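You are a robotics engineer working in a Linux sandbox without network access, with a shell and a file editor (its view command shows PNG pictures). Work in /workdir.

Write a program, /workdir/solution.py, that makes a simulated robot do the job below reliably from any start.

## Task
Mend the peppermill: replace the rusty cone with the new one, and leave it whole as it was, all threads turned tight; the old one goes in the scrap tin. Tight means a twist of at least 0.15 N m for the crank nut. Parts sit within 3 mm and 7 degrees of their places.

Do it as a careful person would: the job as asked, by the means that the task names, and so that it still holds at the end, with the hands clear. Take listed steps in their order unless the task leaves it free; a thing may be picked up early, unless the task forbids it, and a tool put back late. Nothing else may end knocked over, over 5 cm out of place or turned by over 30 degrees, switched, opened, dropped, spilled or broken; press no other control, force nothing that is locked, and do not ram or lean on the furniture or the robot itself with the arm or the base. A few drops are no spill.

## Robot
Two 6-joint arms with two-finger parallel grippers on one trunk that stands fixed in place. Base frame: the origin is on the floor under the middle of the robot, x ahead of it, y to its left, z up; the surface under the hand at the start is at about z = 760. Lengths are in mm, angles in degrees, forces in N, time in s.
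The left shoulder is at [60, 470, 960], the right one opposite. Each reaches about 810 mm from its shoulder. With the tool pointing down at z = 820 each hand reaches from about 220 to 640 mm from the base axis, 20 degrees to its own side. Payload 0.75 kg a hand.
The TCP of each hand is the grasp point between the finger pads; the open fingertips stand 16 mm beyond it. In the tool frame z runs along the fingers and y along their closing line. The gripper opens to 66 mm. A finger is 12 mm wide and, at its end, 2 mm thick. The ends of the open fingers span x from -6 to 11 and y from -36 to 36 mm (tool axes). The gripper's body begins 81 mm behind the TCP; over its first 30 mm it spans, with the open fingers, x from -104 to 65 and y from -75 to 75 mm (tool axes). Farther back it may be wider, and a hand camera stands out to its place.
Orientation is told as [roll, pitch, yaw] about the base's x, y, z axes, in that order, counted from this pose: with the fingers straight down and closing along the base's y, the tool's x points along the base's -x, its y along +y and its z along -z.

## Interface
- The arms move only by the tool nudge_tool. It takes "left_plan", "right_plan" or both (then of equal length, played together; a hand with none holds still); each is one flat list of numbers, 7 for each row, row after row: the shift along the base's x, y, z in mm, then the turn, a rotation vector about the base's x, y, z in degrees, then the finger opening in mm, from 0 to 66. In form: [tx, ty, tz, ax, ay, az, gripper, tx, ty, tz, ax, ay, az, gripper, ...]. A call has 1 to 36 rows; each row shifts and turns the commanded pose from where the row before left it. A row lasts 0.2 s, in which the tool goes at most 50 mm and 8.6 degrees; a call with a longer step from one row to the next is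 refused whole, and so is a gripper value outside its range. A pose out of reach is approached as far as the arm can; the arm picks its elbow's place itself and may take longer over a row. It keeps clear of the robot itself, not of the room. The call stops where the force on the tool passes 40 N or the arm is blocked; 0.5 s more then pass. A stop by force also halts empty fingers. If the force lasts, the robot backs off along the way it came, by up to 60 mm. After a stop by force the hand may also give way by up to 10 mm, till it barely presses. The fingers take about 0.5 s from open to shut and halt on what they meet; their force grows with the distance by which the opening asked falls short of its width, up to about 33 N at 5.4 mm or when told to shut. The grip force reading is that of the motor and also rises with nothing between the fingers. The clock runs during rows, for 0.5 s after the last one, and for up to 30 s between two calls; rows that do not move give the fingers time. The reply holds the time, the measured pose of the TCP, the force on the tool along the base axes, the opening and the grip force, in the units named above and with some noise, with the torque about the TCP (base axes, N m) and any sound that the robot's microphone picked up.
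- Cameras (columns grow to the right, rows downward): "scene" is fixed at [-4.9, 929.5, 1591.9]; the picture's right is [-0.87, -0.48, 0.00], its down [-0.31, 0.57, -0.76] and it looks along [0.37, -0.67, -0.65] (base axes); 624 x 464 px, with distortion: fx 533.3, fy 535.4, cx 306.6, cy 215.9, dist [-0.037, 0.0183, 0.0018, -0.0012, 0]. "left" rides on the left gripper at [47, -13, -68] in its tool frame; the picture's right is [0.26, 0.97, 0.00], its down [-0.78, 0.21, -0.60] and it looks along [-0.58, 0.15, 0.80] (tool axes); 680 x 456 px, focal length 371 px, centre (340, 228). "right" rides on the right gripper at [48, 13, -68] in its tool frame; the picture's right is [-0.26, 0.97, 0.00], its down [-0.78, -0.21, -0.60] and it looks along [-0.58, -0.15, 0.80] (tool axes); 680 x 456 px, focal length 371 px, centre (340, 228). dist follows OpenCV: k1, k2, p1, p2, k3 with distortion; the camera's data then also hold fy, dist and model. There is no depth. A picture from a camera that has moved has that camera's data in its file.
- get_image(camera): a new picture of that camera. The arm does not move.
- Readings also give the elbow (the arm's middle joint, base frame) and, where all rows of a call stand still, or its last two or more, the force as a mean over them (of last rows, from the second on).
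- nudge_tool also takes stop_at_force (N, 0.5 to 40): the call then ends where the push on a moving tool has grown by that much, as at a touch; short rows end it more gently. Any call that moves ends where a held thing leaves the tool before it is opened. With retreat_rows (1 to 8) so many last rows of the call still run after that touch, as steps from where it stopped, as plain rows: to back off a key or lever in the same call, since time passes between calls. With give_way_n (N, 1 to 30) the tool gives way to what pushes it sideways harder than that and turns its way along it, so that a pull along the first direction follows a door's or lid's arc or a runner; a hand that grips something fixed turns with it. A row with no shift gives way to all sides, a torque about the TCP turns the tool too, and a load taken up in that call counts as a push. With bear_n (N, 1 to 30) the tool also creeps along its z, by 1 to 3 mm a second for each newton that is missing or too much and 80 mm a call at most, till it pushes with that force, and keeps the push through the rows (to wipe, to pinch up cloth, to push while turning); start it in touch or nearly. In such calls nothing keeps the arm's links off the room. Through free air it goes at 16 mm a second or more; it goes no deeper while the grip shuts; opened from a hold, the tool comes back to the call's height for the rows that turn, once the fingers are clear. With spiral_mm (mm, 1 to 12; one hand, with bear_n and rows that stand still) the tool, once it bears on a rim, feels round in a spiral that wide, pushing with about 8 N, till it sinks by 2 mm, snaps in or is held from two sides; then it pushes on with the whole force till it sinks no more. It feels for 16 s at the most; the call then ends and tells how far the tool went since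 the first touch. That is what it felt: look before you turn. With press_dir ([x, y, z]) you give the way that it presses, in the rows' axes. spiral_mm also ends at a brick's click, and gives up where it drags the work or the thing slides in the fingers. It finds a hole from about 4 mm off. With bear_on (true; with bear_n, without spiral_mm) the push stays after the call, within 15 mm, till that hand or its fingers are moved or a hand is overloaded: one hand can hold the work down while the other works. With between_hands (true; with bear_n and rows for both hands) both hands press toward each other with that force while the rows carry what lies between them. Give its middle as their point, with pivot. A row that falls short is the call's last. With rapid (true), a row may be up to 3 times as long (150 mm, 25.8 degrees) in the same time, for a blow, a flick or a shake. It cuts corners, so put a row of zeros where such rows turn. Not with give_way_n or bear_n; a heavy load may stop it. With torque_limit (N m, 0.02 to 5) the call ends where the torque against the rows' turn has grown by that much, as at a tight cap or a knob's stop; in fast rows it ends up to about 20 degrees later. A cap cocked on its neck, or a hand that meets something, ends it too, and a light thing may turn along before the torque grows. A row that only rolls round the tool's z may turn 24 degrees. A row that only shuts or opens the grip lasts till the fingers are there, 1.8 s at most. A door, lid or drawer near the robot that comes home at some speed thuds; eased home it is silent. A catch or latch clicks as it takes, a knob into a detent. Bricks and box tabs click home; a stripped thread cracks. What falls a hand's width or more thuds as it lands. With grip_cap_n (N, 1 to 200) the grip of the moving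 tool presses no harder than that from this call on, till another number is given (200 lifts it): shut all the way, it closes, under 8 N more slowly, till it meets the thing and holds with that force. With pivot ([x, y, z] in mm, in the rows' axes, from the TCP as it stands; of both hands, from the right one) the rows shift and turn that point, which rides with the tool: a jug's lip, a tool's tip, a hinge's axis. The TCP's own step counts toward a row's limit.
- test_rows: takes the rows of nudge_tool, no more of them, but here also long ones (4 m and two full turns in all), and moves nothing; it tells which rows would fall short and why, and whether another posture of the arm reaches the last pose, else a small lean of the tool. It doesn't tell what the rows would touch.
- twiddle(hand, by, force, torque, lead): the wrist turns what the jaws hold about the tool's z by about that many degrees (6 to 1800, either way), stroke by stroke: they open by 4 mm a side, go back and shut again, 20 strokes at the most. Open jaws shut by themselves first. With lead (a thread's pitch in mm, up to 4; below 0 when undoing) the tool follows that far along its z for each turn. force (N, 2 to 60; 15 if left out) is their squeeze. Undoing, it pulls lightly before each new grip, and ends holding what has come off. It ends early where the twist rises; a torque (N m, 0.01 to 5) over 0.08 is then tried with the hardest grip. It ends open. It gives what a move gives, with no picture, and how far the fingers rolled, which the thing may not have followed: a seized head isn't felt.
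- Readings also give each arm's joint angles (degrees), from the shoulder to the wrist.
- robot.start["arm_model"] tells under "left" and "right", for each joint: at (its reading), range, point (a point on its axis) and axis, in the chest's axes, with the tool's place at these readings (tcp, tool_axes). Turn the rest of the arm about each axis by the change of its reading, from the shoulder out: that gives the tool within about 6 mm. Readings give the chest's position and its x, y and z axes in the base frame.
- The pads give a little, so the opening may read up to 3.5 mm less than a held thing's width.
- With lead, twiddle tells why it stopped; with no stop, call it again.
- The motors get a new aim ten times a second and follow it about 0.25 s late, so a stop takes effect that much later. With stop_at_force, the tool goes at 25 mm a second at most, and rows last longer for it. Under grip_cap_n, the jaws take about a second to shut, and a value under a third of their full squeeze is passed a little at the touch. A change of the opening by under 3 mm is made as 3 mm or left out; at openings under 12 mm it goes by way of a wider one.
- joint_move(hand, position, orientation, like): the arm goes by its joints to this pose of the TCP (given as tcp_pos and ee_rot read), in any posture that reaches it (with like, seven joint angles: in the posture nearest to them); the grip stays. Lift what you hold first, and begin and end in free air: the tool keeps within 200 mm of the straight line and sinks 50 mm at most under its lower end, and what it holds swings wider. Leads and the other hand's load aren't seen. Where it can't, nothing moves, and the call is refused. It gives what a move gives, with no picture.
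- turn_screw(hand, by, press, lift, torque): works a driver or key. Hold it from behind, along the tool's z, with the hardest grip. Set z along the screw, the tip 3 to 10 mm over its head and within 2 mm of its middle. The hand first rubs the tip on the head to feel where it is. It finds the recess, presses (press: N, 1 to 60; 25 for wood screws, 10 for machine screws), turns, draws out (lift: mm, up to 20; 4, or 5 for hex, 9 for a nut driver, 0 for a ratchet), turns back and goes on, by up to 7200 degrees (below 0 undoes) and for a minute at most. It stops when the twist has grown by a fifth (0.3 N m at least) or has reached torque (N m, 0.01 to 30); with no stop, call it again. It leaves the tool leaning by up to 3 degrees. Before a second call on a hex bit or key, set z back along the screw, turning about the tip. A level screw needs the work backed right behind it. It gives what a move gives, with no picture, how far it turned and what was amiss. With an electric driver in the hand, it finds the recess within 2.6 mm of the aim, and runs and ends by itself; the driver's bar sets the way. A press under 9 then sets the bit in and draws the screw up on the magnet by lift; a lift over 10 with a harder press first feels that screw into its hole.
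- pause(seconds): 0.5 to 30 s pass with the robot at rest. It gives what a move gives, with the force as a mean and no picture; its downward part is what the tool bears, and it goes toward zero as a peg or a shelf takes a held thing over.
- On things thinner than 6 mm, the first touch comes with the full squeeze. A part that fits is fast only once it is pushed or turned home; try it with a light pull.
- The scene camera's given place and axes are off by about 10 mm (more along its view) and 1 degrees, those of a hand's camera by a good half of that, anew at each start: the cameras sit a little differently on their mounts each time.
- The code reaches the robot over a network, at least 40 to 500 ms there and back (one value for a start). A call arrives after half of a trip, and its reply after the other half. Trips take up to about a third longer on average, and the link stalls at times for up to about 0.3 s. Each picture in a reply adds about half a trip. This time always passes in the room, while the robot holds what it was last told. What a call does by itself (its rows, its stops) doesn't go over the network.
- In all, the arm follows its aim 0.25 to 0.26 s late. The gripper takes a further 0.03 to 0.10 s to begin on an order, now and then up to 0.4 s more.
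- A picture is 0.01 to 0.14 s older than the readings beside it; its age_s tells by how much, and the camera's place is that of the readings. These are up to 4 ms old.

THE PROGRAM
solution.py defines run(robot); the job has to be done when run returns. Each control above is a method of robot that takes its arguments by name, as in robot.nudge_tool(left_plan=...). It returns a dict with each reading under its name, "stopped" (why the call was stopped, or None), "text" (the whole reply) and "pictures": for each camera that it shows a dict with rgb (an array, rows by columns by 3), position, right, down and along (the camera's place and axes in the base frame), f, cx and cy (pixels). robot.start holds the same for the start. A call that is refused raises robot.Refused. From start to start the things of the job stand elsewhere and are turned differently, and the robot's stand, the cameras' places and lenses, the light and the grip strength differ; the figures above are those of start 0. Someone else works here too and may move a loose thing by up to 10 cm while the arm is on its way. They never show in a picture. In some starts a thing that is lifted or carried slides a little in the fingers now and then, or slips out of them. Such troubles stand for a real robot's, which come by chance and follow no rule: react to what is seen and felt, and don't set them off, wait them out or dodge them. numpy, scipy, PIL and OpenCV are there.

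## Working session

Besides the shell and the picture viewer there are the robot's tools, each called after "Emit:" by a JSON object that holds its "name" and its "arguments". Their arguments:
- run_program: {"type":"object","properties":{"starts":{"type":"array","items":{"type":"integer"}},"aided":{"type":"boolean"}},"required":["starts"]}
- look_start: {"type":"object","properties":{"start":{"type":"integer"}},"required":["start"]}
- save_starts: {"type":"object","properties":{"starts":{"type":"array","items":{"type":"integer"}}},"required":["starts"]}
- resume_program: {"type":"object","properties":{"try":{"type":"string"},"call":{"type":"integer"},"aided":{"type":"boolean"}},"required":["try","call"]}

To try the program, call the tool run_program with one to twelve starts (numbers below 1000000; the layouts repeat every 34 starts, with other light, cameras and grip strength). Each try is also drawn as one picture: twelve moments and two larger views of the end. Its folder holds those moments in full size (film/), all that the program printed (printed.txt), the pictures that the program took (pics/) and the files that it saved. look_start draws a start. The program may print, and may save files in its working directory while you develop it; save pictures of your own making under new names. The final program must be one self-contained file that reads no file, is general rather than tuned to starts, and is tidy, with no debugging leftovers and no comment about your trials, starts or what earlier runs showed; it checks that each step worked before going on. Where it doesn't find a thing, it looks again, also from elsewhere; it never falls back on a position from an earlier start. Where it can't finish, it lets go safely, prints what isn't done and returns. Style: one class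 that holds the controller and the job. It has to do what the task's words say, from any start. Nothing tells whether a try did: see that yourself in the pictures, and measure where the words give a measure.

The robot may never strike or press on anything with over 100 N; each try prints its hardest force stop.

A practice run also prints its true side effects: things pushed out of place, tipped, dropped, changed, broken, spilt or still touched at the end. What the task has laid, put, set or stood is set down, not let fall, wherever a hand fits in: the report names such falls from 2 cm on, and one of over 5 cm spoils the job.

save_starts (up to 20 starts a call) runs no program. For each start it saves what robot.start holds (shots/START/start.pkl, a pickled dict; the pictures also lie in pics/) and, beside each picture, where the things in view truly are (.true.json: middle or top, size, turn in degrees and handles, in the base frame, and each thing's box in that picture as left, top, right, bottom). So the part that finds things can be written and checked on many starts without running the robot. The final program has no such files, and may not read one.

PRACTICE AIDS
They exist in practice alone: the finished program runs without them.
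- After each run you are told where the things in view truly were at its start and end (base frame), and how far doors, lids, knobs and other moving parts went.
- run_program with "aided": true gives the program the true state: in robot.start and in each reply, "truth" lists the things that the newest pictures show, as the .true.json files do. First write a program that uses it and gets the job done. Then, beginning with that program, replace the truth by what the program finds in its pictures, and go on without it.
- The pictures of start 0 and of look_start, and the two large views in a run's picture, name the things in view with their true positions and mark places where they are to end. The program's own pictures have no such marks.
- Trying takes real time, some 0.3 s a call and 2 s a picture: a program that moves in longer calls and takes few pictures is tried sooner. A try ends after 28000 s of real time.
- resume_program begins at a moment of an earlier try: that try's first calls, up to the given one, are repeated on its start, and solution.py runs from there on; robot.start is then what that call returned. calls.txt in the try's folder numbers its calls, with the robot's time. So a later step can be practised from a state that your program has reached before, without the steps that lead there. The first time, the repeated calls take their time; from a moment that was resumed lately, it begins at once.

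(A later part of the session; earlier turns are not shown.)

```bash
cd /workdir && cat src/c_models.py src/a_geometry.py
```

```text
# The hand. Finger corners are in the tool's axes, y counted outward from the finger's inner face.

LEFT, RIGHT = "left", "right"
OTHER = {LEFT: RIGHT, RIGHT: LEFT}
OPEN = 66.0
PINCH = 10.0
MOUNT = {hand: pose((47.5, -12.5 * side, -67.9), rigid([[0.256 * side, 0.9667, 0], [-0.7757, 0.2053 * side, -0.5967],
                                                        [-0.5769, 0.1527 * side, 0.8025]]))
         for hand, side in ((LEFT, 1), (RIGHT, -1))}
FIELD = np.array([0.86, 0.56])
FINGER_EDGES = np.array([[[8.55, 0.1, 16], [-1.95, 0, 16]], [[9.3, 2.2, 11.7], [13.8, 14.4, -12.8]],
                         [[-3, 0.3, 13], [-14.95, 3.6, -20]]])
FINGER_HULL = np.array([[8.55, 0, 16], [-1.95, 0, 16], [19, 29, -42], [-28, 7, -56], [17, 3.6, -42],
                        [-26, 50, -50], [23, 40, -30]])
FINGER_SKIN = np.array([(3 + side * (6 + 0.25 * back), share * (2 + 0.45 * back), 16 - back)
                        for back in range(0, 96, 8) for side in (-1, 0, 1) for share in (0, 1)])
BODY_SKIN = np.array([*product((-27, 0, 27), np.linspace(-75, 75, 8), (-81, -112)),
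                      *product((-104, -80, -55), (-28, 0, 28), (-88, -112, -135)),
                      *product((40, 65), (-26, 0, 26), (-58, -85)),
                      *((*38 * heading(yaw)[:2], z) for yaw in range(0, 360, 45) for z in range(-230, -130, 30))])

# The arm: the distances from the TCP to the wrist and to the hand's middle, and the longest useful stretch from
# shoulder to wrist. For each joint: how far it sags for each millimetre that a degree of it lifts the hand, its
# friction play, which grows with the load, how much more it may stick at rest, the smallest step that is asked of
# it, and the step that is sure to free it.

WRIST = 200.0
HAND_MIDDLE = 130.0
STRETCH = 590.0
SOFTNESS = np.array([0, 0.125, 0.11, 0.5, 0.5, 0])
PLAY = np.array([0.3, 0, 0, 0.07, 0.17, 0.22])
GEAR_LOSS = 0.66
STICTION = np.array([0.1, 0, 0, 0.25, 0.25, 0.3])
LEAST_STEP = np.array([0.22, 0.2, 0.3, 0.08, 0.1, 0.3])
KICK = np.array([0, 0, 0, 0.45, 0.5, 0])

# The trunk, from the chest: a deck that carries the two arms' feet.

TRUNK = [block((-150, 178), (-620, 620), (-172, -122)),
         *(lathe([(95, -122), (75, 30)], 60, y, 12) for y in (-470, 470))]


def both_fingers(points, gap):
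    return [points * [1, side, 1] + [0, side * gap / 2, 0] for side in (-1, 1)]


def finger_hulls(gap):
    return [solid(points) for points in both_fingers(FINGER_HULL, gap)]


def hand_skin(gap):
    """Points on the hand, and the room that each of them needs."""
    points = np.vstack([*both_fingers(FINGER_SKIN, gap), BODY_SKIN])
    return points, np.minimum(0.15 * (16 - points[:, 2]), 10)


# The mill stands on its origin with x along the crank; each part has its origin under its own middle.

PLATE = [block((-54.4, 54.4), (-54.4, 54.4), (70, 76.8))]
BASE = [block((-56.8, 56.8), (-56.8, 56.8), (0, 7.5)), block((-49.8, 49.8), (-49.8, 49.8), (6.5, 71.5)), *PLATE,
        lathe([(21.5, 78), (21.5, 81.8), (19.5, 84)]), lathe([(5, 84), (5, 161)], facets=24),
        block((-3.5, 3.5), (-3.5, 3.5), (161, 169)), lathe([(2.9, 170), (2.9, 181.3), (1.8, 183)], facets=24)]
BASE += [ring(3, 78.5, x, y) for x in (-43, 43) for y in (-43, 43)]
PIN_TOP = 183
BOARD = [block((-50, 50), (-50, 50), (0, 10)), lathe([(4.5, 10), (4.5, 22)], facets=16)]
TIN = [solid([(x + 10 * np.cos(a), y + 10 * np.sin(a), z) for x in (-45, 45) for y in (-35, 35)
              for a in np.arange(16) * np.pi / 8 for z in (0, 25)])]
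ENVELOPES = {"base": [block((-57, 57), (-57, 57), (0, 79)), block((-8, 8), (-69, 0), (0, 79)),
                      lathe([(24, 0), (14, 190)], facets=12)],
             "hopper": [lathe([(32, 0), (32, 145), (14, 162)], facets=12)],
             "crank": [block((-15, 82), (-20, 20), (145, 197))]}

CONE = [lathe([(16.4, 0), (16.1, 11), (9.6, 24.4)]), lathe([(9.1, 24.4), (9.1, 38)]), ring(5.4, 38), ring(5.4, 38),
        ring(9.1, 38), wires([[r * heading(yaw) + (0, 0, z) for r, z in rib] for yaw in np.arange(16) * 22.5
                              for rib in (((16.9, 1), (16.5, 11)), ((16.5, 11), (10, 23.5)))])]
HOPPER = [lathe([(26.5, 0), (26.5, 39)]), lathe([(26.5, 37.3), (30.05, 41), (30.05, 60)]), ring(26.95, 60)]
BORE = [ring(21, 0), ring(25, 60)]
LID = [lathe([(31, 5.7), (31, 8.5), (10, 15.7)]), lathe([(10, 15.7), (10, 28)]), ring(5.5, 28),
       lathe([(26.5, 0), (26.5, 6)])]
CRANK = [block((-9.95, 9.95), (-9.95, 9.95), (0, 10)), block((9.9, 74.5), (-5.9, 5.9), (0.5, 4.6)),
         lathe([(6.4, 5.3), (10.75, 11.2), (10.75, 30.3), (6.1, 34.8)], 66), ring(5.5, 10, sides=4)]
NUT = [lathe([(11.75, 0), (11.75, 14.2), (7.8, 18.6), (2, 20.2)]), ring(3.8, 0)]
NUT_OVERTURNED = pose((0, 0, 14.2), DOWN)


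def part(shape, seat, holds, steps, tilts, topple=28, sure=0.3, hand=LEFT):
    """seat is its height on the mill. holds are the x, z and width of the places where it can be pinched, the first
    being the one for fitting it. On its way down the shaft it passes the steps. It can rest at the tilts, and rocks
    upright from a tilt up to topple. A fit that scores sure is believed. The hand brings it to its end."""
    return SimpleNamespace(shape=shape, seat=seat, holds=holds, steps=steps, tilts=tilts, topple=topple, sure=sure,
                           hand=hand, corners=np.unique(np.vstack([body.ends[:, 0] for body in shape]), axis=0))


NUT_WIDTH = 24
PARTS = {"nut": part(NUT, 170, [(0, 10.5, NUT_WIDTH)], (183,), (0, 90, 123, 180)),
         "crank": part(CRANK, 160, [(0, 8.5, 20), (66, 20, 21.5)], (183, 170), (0, 88, -88, 180), 20),
         "lid": part(LID, 132, [(0, 23.5, 20), (0, 4, 58)], (183, 170, 161, 138), (0, 137, 180), 55, 0.23),
         "hopper": part(HOPPER, 78, [(0, 48, 60), (0, 18, 53)], (122, 84), (0, 87, 180)),
         "old cone": part(CONE, 84, [(0, 31.5, 18), (0, 6, 33)], (), (0, 105), sure=0.2, hand=RIGHT),
         "new cone": part(CONE, 84, [(0, 31.5, 18), (0, 6, 33)], (183, 170, 161), (0, 27, 105), sure=0.2)}
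DROOPS = [pose(rotation=turn([0, angle, 0])) for angle in (0, 5.5, 11)]
THREAD = 6.0
PITCH = 1.0
FACET = 45

# The table is charted in square cells. The things at its back are no higher than WALL.

CELL = 4
WALL = 270
CELLS = np.stack(np.meshgrid(np.arange(100, 820, CELL), np.arange(-460, 820, CELL), indexing="ij"), -1)


def charted(chart, points):
    cells = np.clip(np.round((points[..., :2] - CELLS[0, 0]) / CELL).astype(int), 0, np.array(chart.shape) - 1)
    return chart[cells[..., 0], cells[..., 1]]


def middle(name, place):
    corners = carry(place, PARTS[name].corners)
    return (corners.min(0) + corners.max(0)) / 2


def resting(name, point, rotation):
    """The pose of a part that is turned so and rests on the level of this point, with its middle over it."""
    turned = pose(rotation=rotation)
    lowest = carry(turned, PARTS[name].corners)[:, 2].min()
    return pose(point - np.append(middle(name, turned)[:2], lowest), rotation)


def grasping(hold, yaw, lean):
    """The hand's pose, in the part's frame, as it pinches the part at a hold."""
    height = hold[1] + 4 * min(abs(np.sin(np.radians(lean))), 0.5)
    return pointing((hold[0], 0, height), yaw, lean) @ pose((0, 0, -PINCH))


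def grasping_ends(name, yaw, side):
    """The hand's pose, in the part's frame, as it pinches the part by its two ends."""
    return upright((0, 0, PARTS[name].corners[:, 2].max() / 2), yaw) @ pose(rotation=turn([90 * side, 0, 0])) @ pose(
        (0, 0, -PINCH - 3))


def grasping_round(name, place):
    """The hand's poses, in the part's frame, that pinch it from any side as if it were a ball."""
    leans = [np.zeros(3)] + [heading(way) * lean for lean in (10, 20, 30) for way in range(0, 360, 45)]
    return [inv(place) @ pose(middle(name, place), turn(lean)) @ pointing((0, 0, PINCH), yaw)
            for lean in leans for yaw in range(0, 360, 15)]


def girth(name, grasp):
    """How wide a part is where this grasp pinches it."""
    if abs(grasp[2, 1]) > 0.7:
        return PARTS[name].corners[:, 2].max()
    pinch = carry(grasp, (0, 0, PINCH))
    return min(PARTS[name].holds, key=lambda hold: norm(pinch - (hold[0], 0, hold[1])))[2]


def opening(width):
    return min(width + 16, OPEN)


def straddles(name, place, grasp):
    """Whether the open fingers come down past the part itself."""
    points = carry(place @ grasp, hand_skin(opening(girth(name, grasp)))[0])
    swept = np.vstack([points + (0, 0, height) for height in range(0, 36, 4)])
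    return distances(carry(inv(place), swept), PARTS[name].shape).min() > 1


"""Mends the peppermill: takes it apart, swaps the rusty cone for the new one, and rebuilds it."""

from itertools import islice, product
from operator import itemgetter
from types import SimpleNamespace

import cv2
import numpy as np
from numpy.linalg import inv, norm
from scipy import ndimage
from scipy.optimize import least_squares
from scipy.spatial import ConvexHull
from scipy.spatial.transform import Rotation


# Poses are 4 x 4 matrices; lengths are in mm and angles in degrees.

DOWN = np.diag([-1.0, 1.0, -1.0])
JOINTS = [0, 1, 3, 4, 5, 6]


def turn(vector):
    return cv2.Rodrigues(np.radians(np.asarray(vector, float)))[0]


def angles(rotation):
    return Rotation.from_matrix(rotation).as_rotvec(degrees=True)


def pose(position=(0, 0, 0), rotation=np.eye(3)):
    matrix = np.eye(4)
    matrix[:3, :3], matrix[:3, 3] = rotation, position
    return matrix


def upright(position, yaw=0.0):
    return pose(position, turn([0, 0, yaw]))


def pointing(position, yaw, lean=0.0):
    """The pose of a hand that faces along yaw, its fingers leaning forward from straight down."""
    return pose(position, turn([0, 0, yaw]) @ turn([0, -lean, 0]) @ DOWN)


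def told_pose(position, orientation):
    """The pose that the robot tells as a position with roll, pitch and yaw."""
    return pose(position, Rotation.from_euler("xyz", orientation, degrees=True).as_matrix() @ DOWN)


def raised(place, height):
    return pose((0, 0, height)) @ place


def shifted(place, step):
    return place @ pose(step[:3], turn(step[3:]))


def carry(matrix, points):
    return np.asarray(points, float) @ matrix[:3, :3].T + matrix[:3, 3]


def difference(to, start):
    """The shift and the turn, in the outer frame's axes, that lead from one pose to another."""
    return np.append(to[:3, 3] - start[:3, 3], angles(to[:3, :3] @ start[:3, :3].T))


def advanced(place, step):
    return pose(place[:3, 3] + step[:3], turn(step[3:]) @ place[:3, :3])


def bearing(vector):
    return np.degrees(np.arctan2(vector[1], vector[0]))


def heading(yaw):
    return turn([0, 0, yaw])[:, 0]


def wrapped(angle, period=360):
    return (angle + period / 2) % period - period / 2


def slant(place):
    return np.degrees(np.arccos(np.clip(place[2, 2], -1, 1)))


def rigid(axes):
    return Rotation.from_matrix(np.transpose(axes)).as_matrix()


def kinematics(arm, joints):
    """The tool's pose at these joint angles, and its Jacobian."""
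    frame, axes, points = np.eye(4), [], []
    for axis, point, change in zip(arm.axes, arm.points, joints - arm.rest):
        axes.append(frame[:3, :3] @ axis)
        points.append(carry(frame, point))
        rotation = turn(axis * change)
        frame = frame @ pose(point - rotation @ point, rotation)
    tool = frame @ arm.tool
    return tool, np.vstack([np.radians(np.cross(axes, tool[:3, 3] - np.array(points))).T, np.transpose(axes)])


def solve_joints(arm, target, joints):
    for _ in range(30):
        tool, jacobian = kinematics(arm, joints)
        error = difference(target, tool)
        if np.abs(error).max() < 0.005:
            break
        step = np.linalg.solve(jacobian.T @ jacobian + 1e-4 * np.eye(6), jacobian.T @ error)
        joints = joints + step * min(1, 15 / np.abs(step).max())
    return joints
```

```bash
cd /workdir && sed -n 1,280p src/d_job.py
```

```text
# Looking: the poses from which the table is surveyed, where a hand waits, the swings and leans for a close look,
# the score at which the fit of a large thing is believed, and how far a loose part may be from a guess.

SURVEY = {LEFT: [pointing((330, y, 1060), 0, -20) for y in (560, 360, 170, 30)],
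          RIGHT: [pointing((340, y, 1060), 0, -20) for y in (-310, -180, -50)]}
ASIDE = {LEFT: pointing((320, 380, 1060), 0), RIGHT: pointing((320, -330, 1060), 0)}
SIDES = [(-30, 0), (30, 14), *product((0, -60, 60, -90, 90, -125, 125), (0, -18, 14))]
SURE = 0.36
LOOSE = (10, 10, 6, 12, 12, 12)

# Handling: the parts from the bottom up, how far the hand may lean at the table and at the shaft, how much of its
# ease it may give up for a part that sits a little askew, and the offsets at which a part that is held up is tried.

STACK = ["new cone", "hopper", "lid", "crank", "nut"]
WRIST_TILT = 42
SHAFT_LEAN = 27
GRACE = 4
FEELERS = [np.zeros(3)] * 2 + [size * heading(yaw + 45 * size) for size in (1, 2) for yaw in (0, 180, 90, 270)]
PATIENCE = 20

# The nut is turned in strokes. Of the moment that is read, in N m, up to IDLE is the wrist's own friction; beyond
# that, TIGHT is the least that is accepted and FIRM is the aim.

STROKE = 270
IDLE = 0.16
TIGHT = 0.24
FIRM = 0.31


class Trouble(Exception):
    """A step did not work out; another attempt may."""


class Mender:
    """The controller of both arms and the job. The left hand works on the mill, the right one serves the tin."""

    def __init__(self, robot):
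        self.robot = robot
        self.reply = robot.start
        self.arms = {hand: self.read_arm(hand) for hand in (LEFT, RIGHT)}
        self.trunk = placed(TRUNK, pose(self.reply["chest position"]))
        self.table = 760.0
        self.mill = self.home = self.board = self.tin = None
        self.fitted = dict.fromkeys(["old cone", "hopper", "lid", "crank", "nut"], 0.0)
        self.places, self.misses, self.blocked = {}, [], []
        self.ready = self.scrapped = self.tight = False
        self.setbacks, self.borne = 0, 0.0
        self.handled = self.in_the_way = None
        self.busy = RIGHT
        self.room = np.zeros(CELLS.shape[:2])
        self.walls = np.zeros(CELLS.shape[:2])
        self.leeway = np.full(CELLS.shape[:2], np.inf)
        self.open = np.zeros(CELLS.shape[:2], bool)

    # The arms

    def read_arm(self, hand):
        model, chest = self.reply["arm_model"][hand], np.array(self.reply["chest position"])
        axes = np.array(model["axis"])[JOINTS]
        arm = SimpleNamespace(axes=axes / norm(axes, axis=1, keepdims=True),
                              points=np.array(model["point"])[JOINTS] + chest, rest=np.array(model["at"])[JOINTS],
                              limits=np.array(model["range"])[JOINTS].T,
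                              tool=pose(chest + model["tcp"], rigid(model["tool_axes"])), offsets=np.zeros(6),
                              base=np.eye(4), doubt=4, bias=np.zeros(6), gap=OPEN, mount=MOUNT[hand],
                              nod=np.eye(4), command=self.read_tool(hand), held=None, grip=None, width=0)
        arm.joints = solve_joints(arm, self.read_tool(hand), arm.rest)
        return arm

    def read_tool(self, hand):
        return told_pose(self.reply[hand + "_tcp_pos"], self.reply[hand + "_ee_rot"])

    def take_reply(self, reply):
        self.reply = reply
        for hand, arm in self.arms.items():
            arm.joints = solve_joints(arm, self.read_tool(hand), np.array(reply[hand + "_joint angles"])[JOINTS])

    def tool(self, hand, joints=None):
        """Where the hand truly is at these joint readings, by the calibration."""
        arm = self.arms[hand]
        return arm.base @ kinematics(arm, (arm.joints if joints is None else joints) + arm.offsets)[0]

    def joints_for(self, hand, target, near=None):
        arm = self.arms[hand]
        if near is None:
            radial = self.radial(hand, target[:3, 3])
            near = np.array([-radial, 15, 80, 0, 80, wrapped(bearing(target[:, 1]) - 90 - radial)])
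        joints = solve_joints(arm, inv(arm.base) @ target, near + arm.offsets) - arm.offsets
        return np.append(joints[:5], wrapped(joints[5]))

    def beside(self, hand, target, joints):
        """The joint angles for a pose that lie next to these, as far as the joints' ends allow."""
        end, (low, high) = self.joints_for(hand, self.drawn_in(hand, target), joints), self.arms[hand].limits
        return np.clip(joints + wrapped(end - joints), low + 4, high - 4)

    def radial(self, hand, point):
        return bearing(np.asarray(point)[:2] - self.arms[hand].points[1, :2])

    def outreach(self, hand, target):
        """The line from the shoulder to the wrist."""
        arm = self.arms[hand]
        return carry(target, (0, 0, -WRIST)) - carry(arm.base, arm.points[1])

    def drawn_in(self, hand, target):
        """The pose, brought toward the shoulder as far as the arm's length asks."""
        line = self.outreach(hand, target)
        excess = norm(line[:2]) - np.sqrt(max(STRETCH ** 2 - line[2] ** 2, 0))
        return pose(-heading(bearing(line)) * max(excess, 0)) @ target

    def reaches(self, hand, target, grace=0):
        """Whether the arm takes this pose with ease: off its joints' ends and off a straight elbow or wrist.

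        It may come nearer to these by grace, in mm or degrees; below zero, it has to stay farther off."""
        if norm(self.outreach(hand, target)) > STRETCH + 0.1 + grace:
            return False
        joints, (low, high) = self.joints_for(hand, target), self.arms[hand].limits
        return bool(norm(difference(self.tool(hand, joints), target)) < 0.1 and abs(joints[3]) < 80 + grace
                    and joints[4] > 20 - grace and np.minimum(joints - low, high - joints).min() > 10 - grace)

    def anchor(self, hand):
        """Commands the present pose outright, so that the command is known exactly."""
        arm = self.arms[hand]
        here = self.holding_command(hand)
        position = here[:3, 3].round(1).tolist()
        orientation = Rotation.from_matrix(here[:3, :3] @ DOWN).as_euler("xyz", degrees=True).round(1).tolist()
        try:
            self.take_reply(self.robot.joint_move(hand=hand, position=position, orientation=orientation))
            arm.command = told_pose(position, orientation)
        except self.robot.Refused:
            arm.command = self.read_tool(hand)

    def send(self, hand, commands, pace=8):
        """Sends commanded poses as rows, each turning by pace degrees at the most, rounded as the robot rounds."""
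        arm, rows = self.arms[hand], []
        for command in commands:
            step = difference(command, arm.command)
            for left in range(int(max(norm(step[:3]) / 48, norm(step[3:]) / pace)) + 1, 0, -1):
                row = difference(command, arm.command) / left
                row = np.append(row[:3].round(1), row[3:].round(2))
                rows.append(row.tolist() + [float(arm.gap)])
                arm.command = advanced(arm.command, row)
        for first in range(0, len(rows), 36):
            try:
                self.take_reply(self.robot.nudge_tool(**{hand + "_plan": sum(rows[first:first + 36], [])}))
                reason = self.reply["stopped"] or "a pose was out of reach" * ("out of reach" in self.reply["text"])
            except self.robot.Refused as refusal:
                reason = f"the move was refused: {refusal}"
            if reason:
                self.anchor(hand)
                raise Trouble(reason)

    def slack(self, hand, joints):
        """How far the command of each joint has to lead it to bear the arm's weight, and to overcome friction."""
        arm = self.arms[hand]
        tool, jacobian = kinematics(arm, joints)
        sag = SOFTNESS * (jacobian[2] - np.cross(np.radians(jacobian[3:].T), tool[:3, 2] * HAND_MIDDLE)[:, 2])
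        return sag + arm.bias, PLAY + GEAR_LOSS * np.abs(sag)

    def holding_command(self, hand):
        arm = self.arms[hand]
        return kinematics(arm, arm.joints + self.slack(hand, arm.joints)[0])[0]

    def follow(self, hand, path, touching=False):
        """Leads the joints along a path, each commanded past its friction on the side that it moves to."""
        arm = self.arms[hand]
        side, last, commands = np.zeros(6), arm.joints.copy(), []
        for index, joints in enumerate(path):
            way = path[min(index + 1, len(path) - 1)] - last
            moving = np.abs(way) > LEAST_STEP
            side[moving], last[moving] = np.sign(way)[moving], joints[moving]
            sag, play = self.slack(hand, joints)
            commands.append(kinematics(arm, joints + sag + side * play)[0])
        self.send(hand, commands + commands[-1:] * 2)
        if not touching:
            excess = solve_joints(arm, arm.command, arm.joints) - arm.joints - sag
            arm.bias = arm.bias + excess - np.clip(excess, -play - STICTION, play + STICTION)

    def relax(self, hand):
        """Lets the command ask for no more than staying here."""
        self.send(hand, [self.holding_command(hand)])

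    def line(self, hand, joints, end, stride):
        """Joint angles that lead the hand on a straight line from one posture to another, within the joints' ends."""
        unrolled, (low, high) = np.array([1, 1, 1, 1, 1, 0]), self.arms[hand].limits
        start, near = self.tool(hand, joints * unrolled), joints * unrolled
        step = difference(self.tool(hand, end * unrolled), start)
        turning = norm(step[3:]) + abs(end[5] - joints[5])
        count = int(max(norm(step[:3]) / stride, turning / 7.5)) + 1
        path = []
        for share in np.arange(1, count + 1) / count:
            near = self.joints_for(hand, advanced(start, step * share), near)
            path.append(near + (1 - unrolled) * (joints + (end - joints) * share))
        return list(np.clip(path, low + 4, high - 4))

    def move(self, hand, target, stride=8, touching=False):
        target = self.drawn_in(hand, target) if norm(self.outreach(hand, target)) > STRETCH + 8 else target
        self.follow(hand, self.line(hand, self.arms[hand].joints, self.joints_for(hand, target), stride), touching)

    def lift(self, hand, height):
        joints = self.arms[hand].joints
        self.follow(hand, self.line(hand, joints, self.beside(hand, raised(self.tool(hand), height), joints), 8))

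    def settle(self, hand, target, within=0.7, height=2.0):
        """Corrects the hand's pose. The wrist makes the steps that are too small for the big joints; where it would
        stick, it goes too far and comes back."""
        arm = self.arms[hand]
        weights = np.array([1, 1, within / height, 0.5, 0.5, 0.5])
        for attempt in range(8):
            error = difference(target, self.tool(hand))
            self.note("settle", hand, attempt, error)
            if norm(error[:2]) < within * (1 + attempt / 12) and abs(error[2]) < height and norm(error[3:]) < 1.3:
                break
            jacobian = kinematics(arm, arm.joints)[1]
            step = np.linalg.solve(jacobian, error)
            free = (np.abs(step) > LEAST_STEP) | (np.arange(6) > 2)
            step[:] = 0
            step[free] = np.linalg.lstsq(jacobian[:, free] * weights[:, None], error * weights, rcond=None)[0]
            step[np.abs(step) < LEAST_STEP] = 0
            goal = arm.joints + step * min(1, 4 / max(np.abs(step).max(), 4))
            kick = np.sign(step) * KICK * (np.abs(step) < KICK)
            self.follow(hand, [goal + kick, goal + kick, goal + kick, goal] if kick.any() else [goal])

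    def lower(self, hand, target, heights):
        """Goes down through these heights over a pose; gives the one at which something holds it up, or None."""
        for height in heights:
            for lead in (0, 2.5, 5):
                self.move(hand, raised(target, height - lead), stride=6, touching=True)
                reached = self.tool(hand)[2, 3] - target[2, 3]
                if reached < height + 2.5:
                    break
                if lead == 5 or self.reply[hand + "_ft_force"][2] > (9 if lead else 12):
                    return reached
        return None

    def roll(self, hand, angle, rise=0.0):
        """Turns the hand about its own axis, clockwise as seen from the wrist."""
        start, count = self.arms[hand].command, int(abs(angle) / 20) + 1
        self.send(hand, [shifted(start, np.array([0, 0, -rise, 0, 0, angle]) * (k + 1) / count)
                         for k in range(count)], pace=24)

    def set_gap(self, hand, gap):
        arm = self.arms[hand]
        arm.gap = gap
        self.send(hand, [arm.command] * 2)

    def holds(self, hand):
        arm = self.arms[hand]
        return arm.gap == 0 and abs(self.reply[hand + "_finger_gap"] + 1 - arm.width) < 3.5 + arm.width / 20

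    def pinch(self, hand, width):
        """Shuts the fingers; tells whether they hold something of this width."""
        self.relax(hand)
        self.set_gap(hand, 0)
        self.arms[hand].width = width
        return self.holds(hand)

    def release(self, hand):
        self.relax(hand)
        self.set_gap(hand, opening(max(self.arms[hand].width, self.reply[hand + "_finger_gap"])))
        self.arms[hand].held = None

    # Keeping clear of things

    def obstacles(self, spare=()):
        solids = self.trunk + [body for name, place in self.places.items() if name not in spare
                               for body in placed(PARTS[name].shape, place)]
        mill = [body for name, shape in ENVELOPES.items() for body in shape
                if name not in self.places and name != self.arms[LEFT].held]
        for name, shape, place in (("board", BOARD, self.board), ("tin", TIN, self.tin), ("mill", mill, self.mill)):
            solids += placed(shape, place) if place is not None and name not in spare else []
        return solids

    def headroom(self, points, solids, sheer=True):
        """How far each point is from the table, from these solids, and from the large things at the table's back.

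        These are taken to rise sheer, or else to lean away as the leaflet does."""
        height, wall = points[:, 2] - self.table, charted(self.walls, points)
        room = np.minimum(np.where(wall > 0, (height - wall) / 2, height), distances(points, solids))
        return np.minimum(room, np.maximum(charted(self.leeway, points), height - WALL)) if sheer else room

    def fits(self, hand, target, gap, solids, rise=40, sheer=True, care=1.0):
```

```bash
cd /workdir && sed -n 280,540p src/d_job.py; cat src/dev.py src/exp_drop.py
```

```text
    def fits(self, hand, target, gap, solids, rise=40, sheer=True, care=1.0):
        """Whether the hand can come down to this pose from above, with that share of the usual room."""
        points, need = hand_skin(gap)
        poses = (target, raised(target, rise))
        return (all((self.headroom(carry(place, points), solids, sheer) >= care * need).all() for place in poses)
                and all(self.reaches(hand, place) for place in poses)
                and self.headroom(self.forearm(hand, target), solids, sheer).min() > 32)

    def forearm(self, hand, target):
        """Points on the forearm's axis, from the wrist toward the elbow."""
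        arm = self.arms[hand]
        axis = kinematics(arm, self.joints_for(hand, target))[1][3:, 3]
        axis = axis * np.sign(arm.axes[3] @ (arm.points[2] - arm.points[4]))
        return carry(target, (0, 0, -WRIST)) + np.arange(0, 250, 20)[:, None] * axis

    def clears(self, hand, place, solids, margin):
        """Whether the hand, and what it holds, has this much room to spare at a pose."""
        arm = self.arms[hand]
        points, need = hand_skin(max(arm.gap, self.reply[hand + "_finger_gap"]))
        if arm.held:
            load = carry(arm.grip, PARTS[arm.held].corners[::3])
            points, need = np.vstack([points, load]), np.append(need, np.zeros(len(load)))
        return (self.headroom(carry(place, points), solids) > need + margin).all()

    def travel(self, hand, target):
        """Goes up, across and down to a pose, at the lowest level at which the hand and its load pass over all.

        The other hand first makes way."""
        if self.busy != hand:
            self.travel(self.busy, ASIDE[self.busy])
        self.busy = hand
        arm, solids = self.arms[hand], self.obstacles()
        start, target = self.tool(hand), self.drawn_in(hand, target)
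        lowest, end = max(start[2, 3], target[2, 3]), self.joints_for(hand, target)
        for level in np.arange(lowest, max(self.table + 350, lowest + 1), 15):
            up, over = (self.beside(hand, raised(place, level - place[2, 3]), joints)
                        for place, joints in ((start, arm.joints), (target, end)))
            across = self.line(hand, up, over, 35)
            if all(self.clears(hand, self.tool(hand, joints), solids, 18) for joints in across[:-1]):
                break
        arm.bias = arm.bias / 2
        self.follow(hand, self.line(hand, arm.joints, up, 30) + across + self.line(hand, over, end, 20))

    # Seeing

    def look(self, hand):
        view = prepare(self.robot.get_image(camera=hand)["pictures"][hand], np.eye(4))
        view.hand, view.joints, view.gap = hand, self.arms[hand].joints, self.reply[hand + "_finger_gap"]
        return self.aimed(view)

    def aimed(self, view, without=()):
        """The view as the present calibration places it, with the fingers and these solids left out."""
        arm, tool = self.arms[view.hand], self.tool(view.hand, view.joints)
        view = SimpleNamespace(**{**vars(view), "camera": tool @ arm.nod @ arm.mount})
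        covered = silhouette(view, placed(finger_hulls(view.gap), tool @ arm.nod) + [*without], margin=4)
        view.free = (~covered).astype(np.uint8)
        return view

    def vantage(self, hand, point, height, swing, lean):
        """A pose this high over the table, or higher where need be, that shows the point between the fingers."""
        yaw = self.radial(hand, point) + swing
        for lean in range(lean, max(lean, 30) + 1, 4):
            back = (height + 70 - (point[2] - self.table)) * np.tan(np.radians(24 + lean)) - 47 - 1.1 * lean
            target = pointing((*(point - heading(yaw) * back)[:2], self.table + height), yaw, lean)
            if norm(self.outreach(hand, target)) < STRETCH + 15:
                break
        solids, target = self.obstacles(), self.drawn_in(hand, target)
        while not self.clears(hand, target, solids, 15):
            target = self.drawn_in(hand, raised(target, 15))
        return target

    def look_from(self, hand, target):
        self.travel(hand, target)
        return self.look(hand)

    def watch(self, hand, point, height, swing=0, lean=0):
        return self.look_from(hand, self.vantage(hand, point, height, swing, lean))

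    def in_sight(self, hand, target, points, solids):
        """The share of the points that the hand's camera would see from this pose, among these solids."""
        camera = target @ self.arms[hand].mount
        local = carry(inv(camera), points)
        framed = (np.abs(local[:, :2]) < FIELD * local[:, 2:]).all(1)
        return np.mean(framed & ~hidden(points, camera[:3, 3], solids + placed(finger_hulls(OPEN), target)))

    def sweep(self, hand, attempt=0):
        """Pictures of this hand's side of the table."""
        shift = pose(np.array([40, 50, 0]) * (0, -1, 1)[attempt % 3])
        return [self.look_from(hand, shift @ target) for target in SURVEY[hand]]

    def calibrate_camera(self, views):
        """Finds where a hand's camera sits from the open fingers, which alone stay put from picture to picture."""
        mount = MOUNT[views[0].hand]
        picture = {**views[0].picture, "rgb": np.mean([view.picture["rgb"] for view in views], axis=0)}
        edges = [wires(points) for points in both_fingers(FINGER_EDGES, OPEN)]
        view = prepare(picture, mount)
        guesses = [pose(mount[:3, 2] * depth) for depth in range(-24, 25, 2)]
        score, tool = max((refine([view], edges, np.eye(4), (8, 8, 10, 0.5, 0.5, 0.5), start=start)
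                           for _, _, start in slide(view, edge_maps(view), edges, guesses, 70)[:5]), key=SCORE)
        if score < 0.55:
            raise Trouble("the fingers were not found in the picture")
        self.arms[views[0].hand].mount = inv(tool) @ mount
        return score

    def reconcile(self, hand, sightings):
        """Finds the joints' offsets and the camera's nod that explain these sightings of the mill; gives the misfits.

        The left arm's sightings say where the mill is; the right arm's are brought into line with that."""
        arm = self.arms[hand]
        weights = np.array([1, 1, 1, 3, 3, 3]) / 0.5
        spread = np.array([0.01, 0.4, 0.4, 3, 3, 3, 0.3, 0.3, 0.3, 100, 100, 100, 100])

        def stand(x):
            return upright(self.mill[:3, 3] + x[9:12], bearing(self.mill[:, 0]) + x[12])

        def errors(x):
            eye = inv(pose(rotation=turn(x[6:9])) @ arm.mount)
            return np.concatenate([difference(stand(x) @ inv(seen) @ eye, kinematics(arm, joints + x[:6])[0]) * weights
                                   for _, joints, seen in sightings] + [x / spread])

        fit = least_squares(errors, np.zeros(13), loss="soft_l1")
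        arm.offsets, arm.nod = fit.x[:6], pose(rotation=turn(fit.x[6:9]))
        if hand == LEFT:
            self.mill = stand(fit.x)
            self.table = self.mill[2, 3]
        else:
            arm.base = self.mill @ inv(stand(fit.x))
        return norm(fit.fun[:-13].reshape(-1, 6), axis=1) / 2

    def calibrate_arm(self, hand):
        """Calibrates an arm by pictures of the mill from several sides, and gives these pictures."""
        shape, views, fits = self.mill_shape(without=["crank"]), [], {}

        def sight(index, turns=(0,), depths=(-12, 0, 12)):
            view = self.aimed(views[index])
            guesses = [self.mill @ upright((0, 0, z), yaw) for yaw in turns for z in depths]
            score, place = locate(view, shape, guesses, 80, (15, 15, 10, 4, 4, 5), 2 + len(turns) // 3)[0]
            if score > max(SURE, fits.get(index, [0])[0]):
                fits[index] = score, view.joints, inv(view.camera) @ place
                self.mill = place if hand == LEFT else self.mill
                self.reconcile(hand, list(fits.values()))

        for height, swing, lean in ((300, 0, 0), (245, -50, 0), (245, 45, 0), (215, 0, 22), (235, 0, -8)):
            views.append(self.watch(hand, carry(self.mill, (0, 0, 95)), height, swing, lean))
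            sight(len(views) - 1, range(-45, 45, 10) if hand == LEFT and not fits else (0,))
        for index in range(len(views)):
            sight(index, depths=(0,))
        if len(fits) < 4 or np.median(self.reconcile(hand, list(fits.values()))) > 3:
            raise Trouble("the pictures of the mill do not agree")
        self.arms[hand].doubt = 1
        return views

    def face_crank(self, views):
        """Turns the mill's frame by the quarter turns that bring its x along the crank."""
        views, turns = [self.aimed(view) for view in views], [upright((0, 0, 0), yaw) for yaw in (0, 90, 180, 270)]
        scores = [max(refine(views, CRANK, self.part_on_mill("crank") @ quarter @ droop, (1, 1, 1, 1, 3, 4))[0]
                      for droop in DROOPS) for quarter in turns]
        self.mill = self.mill @ turns[np.argmax(scores)]

    def part_on_mill(self, name):
        return raised(self.mill, PARTS[name].seat + self.fitted.get(name, 0))

    def mill_shape(self, without=()):
        return BASE + [body for name, height in self.fitted.items() if name not in without
                       for body in placed(PARTS[name].shape, pose((0, 0, PARTS[name].seat + height)))]

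    def known(self, spare=None):
        """The trunk, the mill and the loose parts, where they are thought to be."""
        loose = [body for name, place in self.places.items() if name != spare
                 for body in placed(PARTS[name].shape, place)]
        return self.trunk + placed(self.mill_shape(), self.mill) + loose

    def holders(self):
        """The board and the tin, as far as they have been found."""
        return [body for shape, place in ((BOARD, self.board), (TIN, self.tin)) if place is not None
                for body in placed(shape, place)]

    def cells(self, height):
        return np.dstack([CELLS, np.full(CELLS.shape[:2], self.table + height)])

    def tally(self, views, test, height=0):
        """For each cell, whether the point this high over it is seen, and in what share of the views it passes."""
        points, (seen, passed) = self.cells(height), np.zeros((2, *CELLS.shape[:2]))
        for view in views:
            pixels, eye = project(view, points), view.camera[:3, 3]
            shown = sample(view.free, pixels) * (norm(points - eye, axis=2) < 2 * (eye[2] - self.table))
            seen += shown
            passed += shown * sample(test(view).astype(np.uint8), pixels)
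        return seen > 0, passed / np.maximum(seen, 1)

    def spot(self, views, shape, height, chroma, yaws, without=()):
        """The best fit, with its score, of a large thing of warm colour that stands amid the bare table."""
        views = [self.aimed(view, without) for view in views]
        colour = ndimage.uniform_filter(self.tally(views, lambda view: warm(view, chroma), height)[1], 90 // CELL)
        bare = ndimage.binary_closing(np.pad(self.tally(views, bare_table)[1] > 0.4, 60), np.ones((50, 1)))
        likely = colour * ndimage.uniform_filter(bare[60:-60, 60:-60] * 1.0, 140 // CELL) ** 2
        peaks = (likely == ndimage.maximum_filter(likely, 90 // CELL)) & (likely > 0.15)
        fits = [(0.0, None)]
        for point in self.cells(0)[peaks & (likely > 0.5 * likely.max())][:6]:
            middle, guesses = point + (0, 0, height), [upright(point, yaw) for yaw in yaws]
            shown = [covering(view, view.free > 0, middle[None], 150)[0] for view in views]
            for view in (views[k] for k in np.argsort(shown)[-2:] if shown[k] > 0.4):
                doubt = self.arms[view.hand].doubt
                fits += locate(view, shape, guesses, 45, (30, 30, 2 * doubt, doubt, doubt, 10), 2)
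        return max(fits, key=SCORE)

    def spot_mill(self, views):
        score, mill = self.spot(views, self.mill_shape(without=["crank"]), 78, 28, range(0, 90, 10))
        if score < 0.2:
            raise Trouble("the mill was not found")
        self.mill = upright((*mill[:2, 3], self.table), bearing(mill[:, 0]))

    def spot_tin(self, views):
        score, tin = self.spot(views, TIN, 10, 28, range(0, 180, 15), self.known())
        self.tin = upright((*tin[:2, 3], self.table), bearing(tin[:, 0])) if score > SURE else None

    def spot_board(self, views):
        tin = [] if self.tin is None else placed(TIN, self.tin)
        score, board = self.spot(views, BOARD, 10, 8, range(0, 90, 15), self.known() + tin)
        self.board = upright((*board[:2, 3], self.table), bearing(board[:, 0])) if score > SURE else None

    def chart(self, views):
        """Charts the table: the room round each cell, and how high the large things at its back may rise."""
        seen, bare = self.tally([self.aimed(view, self.known()) for view in views], bare_table)
        pieces = ndimage.label(bare >= 0.5)[0]
        free = pieces == np.bincount(pieces[pieces > 0]).argmax()
        self.open, self.room = ndimage.binary_fill_holes(free), ndimage.distance_transform_edt(free) * CELL
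        foreign = ~free & (distances(self.cells(5).reshape(-1, 3), self.obstacles()) > 22).reshape(free.shape)
        pieces = ndimage.label(ndimage.binary_opening(np.pad(foreign, 8, constant_values=True), iterations=3))[0]
        outside = (pieces == pieces[4, 4])[8:-8, 8:-8]
        behind = outside & seen & (np.cumsum(free, axis=0) > 15)
        self.walls = np.minimum(2 * CELL * ndimage.distance_transform_edt(~free) * behind, WALL)
        self.leeway = CELL * ndimage.distance_transform_edt(~ndimage.binary_opening(behind, iterations=4))

    def survey(self):
        """Calibrates both arms, charts the table and finds the things on it."""
        views = []
        for hand in (LEFT, RIGHT):
            self.anchor(hand)
        for hand in (LEFT, RIGHT):
            for attempt in range(3):
                try:
                    swept = self.sweep(hand, attempt)
                    self.calibrate_camera(swept)
                    if hand == LEFT:
                        self.spot_mill(swept)
                    views += swept + self.calibrate_arm(hand)
                    break
                except Trouble:
                    if attempt == 2:
                        raise
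            self.face_crank(views)
            self.chart(views)
        self.spot_tin(views)
        self.spot_board(views)
        self.chart(views)
        self.home, self.ready = self.mill[:3, 3], True



import pickle, time, base64
np.set_printoptions(suppress=True, precision=1, linewidth=200)
STATE = None
LOG = open('log.txt', 'w', buffering=1)
LOG2 = open('settle.txt', 'w', buffering=1)
def log(*a): print(*a, file=LOG)
class Spy:
    def __init__(s, r): s.r = r; s.start = r.start; s.Refused = r.Refused; s.T = {}; s.n = 0; s.tr(r.start); s.calls = []
    def tr(s, r):
        for t in r.get('truth', []): s.T[t['name']] = t
    def __getattr__(s, k):
        def f(**a):
            r = getattr(s.r, k)(**a); s.n += 1; s.tr(r)
            s.calls.append((s.n, k, a, {x: y for x, y in r.items() if x != 'pictures'}))
            x = [t for t in r['text'].split('\n') if not t.startswith(('left_', 'right_', 'chest', 't:', 'left joints', 'right joints', 'taken', 'stops so far'))]
            if x or r['stopped']: log('  #%d' % s.n, k, x)
            return r
        return f
class Dev(Mender):
    def look(s, hand, *a, **k):
        v = super().look(hand, *a, **k); v.name = 'v%03d' % s.robot.n; s.lastname = v.name
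        cv2.imwrite(v.name + '.png', np.asarray(v.picture['rgb'])[:, :, ::-1])
        pickle.dump(dict(camera=v.camera, tool=s.tool(hand), joints=v.joints, gap=s.reply[hand + '_finger_gap'], mill=s.mill, table=s.table, truth=dict(s.robot.T), hand=hand, fitted=dict(s.fitted), mount=s.arms[hand].mount, grip=s.arms[hand].grip, held=s.arms[hand].held, places=dict(getattr(s, 'places', {}))), open(v.name + '.pkl', 'wb'))
        return v
    def note(s, tag, name, score, place):
        if tag == 'settle': print('#%d' % s.robot.n, score, place.round(1), s.arms[name].bias.round(2).tolist(), file=LOG2); return
        if tag == 'trouble': log('#%d' % s.robot.n, 'TROUBLE', name); s.save(); return
        if tag in ('moments', 'press'): log('#%d' % s.robot.n, tag, '%.2f' % score, *[int(round(x * (100 if tag == 'moments' else 1))) for x in place]); return
        h = s.busy
        if tag in ('closed', 'down', 'aimed', 'lowered', 'nut'):
            log('#%d' % s.robot.n, tag, name, '%.2f' % score, 'err', difference(s.tool(h), place), 'F', s.reply[h + '_ft_force'], 'gap', s.reply[h + '_finger_gap'])
        elif tag == 'grip': log('#%d' % s.robot.n, tag, name, '%.2f' % score, difference(place, s.tool(h) @ s.arms[h].grip))
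        elif tag in ('mill', 'shaft'): log('#%d' % s.robot.n, tag, name, '%.2f' % score, difference(place, raised(s.mill, PARTS[name].seat if name else 0)))
        else: log('#%d' % s.robot.n, tag, name, '%.2f' % score, place[:3, 3], 'yaw %.0f tilt %.0f' % (bearing(place[:, 0]), slant(place)))
    def scene(s):
        cv2.imwrite('s%03d.png' % (s.robot.n + 1), np.asarray(s.robot.get_image(camera='scene')['pictures']['scene']['rgb'])[:, :, ::-1])
    def st(s, tag, hand='left', target=None):
        t = s.tool(hand); A = s.arms[hand]
        log('#%d' % s.robot.n, tag, 't', s.reply['t'], 'p', t[:3, 3] - (0 if s.mill is None else s.mill[:3, 3]), *(() if target is None else ('err', difference(t, target))), 'lag', solve_joints(A, A.command, A.joints) - A.joints, 'F', s.reply[hand + '_ft_force'], 'Mz', s.reply[hand + '_moment'][2], 'gap', s.reply[hand + '_finger_gap'])
    def truth(s, *names):
        log('     truth', *['%s %s y%d t%d;' % (n, np.array(t['centre']).astype(int), t['yaw'], t['tilt']) for n in names for t in [s.robot.T.get(n)] if t and 'yaw' in t and 'centre' in t])
    def save(s, tag=''):
        d = {k: v for k, v in s.__dict__.items() if k != 'robot' and not callable(v)}
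        d['reply'] = {k: v for k, v in d['reply'].items() if k != 'pictures'}
        pickle.dump((d, s.robot.n, s.robot.T), open('state_%d.pkl' % s.robot.n, 'wb')); log('== saved', s.robot.n, tag, time.strftime('%H:%M:%S'))
    def next_step(s):
        s.save(str(s.fitted)); return super().next_step()
def run(robot):
    spy = Spy(robot)
    try:
        import signal
        def bell(*a): raise RuntimeError('WATCHDOG')
        signal.signal(signal.SIGALRM, bell); signal.alarm(5000)
    except Exception as e: log('no alarm', e)
    if STATE:
        m = Dev.__new__(Dev); d, spy.n, T = pickle.loads(base64.b64decode(STATE)); m.__dict__.update(d); m.robot = spy; m.__dict__.setdefault('trunk', placed(TRUNK, pose((0, 0, 960)))); m.__dict__.setdefault('ready', True); m.__dict__.setdefault('home', m.mill[:3, 3]); spy.T = {**T, **spy.T}
    else: m = Dev(spy)
    try: exp(m, 'left')
    except Exception:
        import traceback; log(traceback.format_exc()[-900:]); print('EXC')
    finally: pickle.dump(m.robot.calls, open('calls.pkl', 'wb'))
def exp(m, L):
    import zlib
    rng = np.random.default_rng(zlib.crc32(np.asarray(m.robot.start['pictures']['scene']['rgb']).tobytes()))
    follow, pick = m.follow, m.pick
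    plan = SimpleNamespace(left=None, drops=0)
    def p(hand, name):
        shaft = name in m.fitted
        plan.left = (rng.uniform(8, 40) if shaft else rng.uniform(5, 20)) if rng.uniform() < (0.12 if shaft else 0.4) and plan.drops < 4 else None
        pick(hand, name)
    def f(hand, path, touching=False):
        A = m.arms[hand]
        if A.held and plan.left is not None and A.gap == 0:
            if plan.left < len(path) + 2:
                k = min(int(plan.left), len(path) - 1); plan.left = None; plan.drops += 1
                follow(hand, path[:k + 1], True)
                log('#%d' % m.robot.n, 'INJECTED DROP', A.held, 'at', (m.tool(hand) @ A.grip)[:3, 3] - m.mill[:3, 3])
                m.set_gap(hand, min(A.width + 8, 66)); m.set_gap(hand, 0); m.anchor(hand)
                raise Trouble('injected drop')
            plan.left -= len(path) + 2
        follow(hand, path, touching)
    m.follow, m.pick = f, p
    m.mend(); m.truth(*m.robot.T); m.save('end')
```

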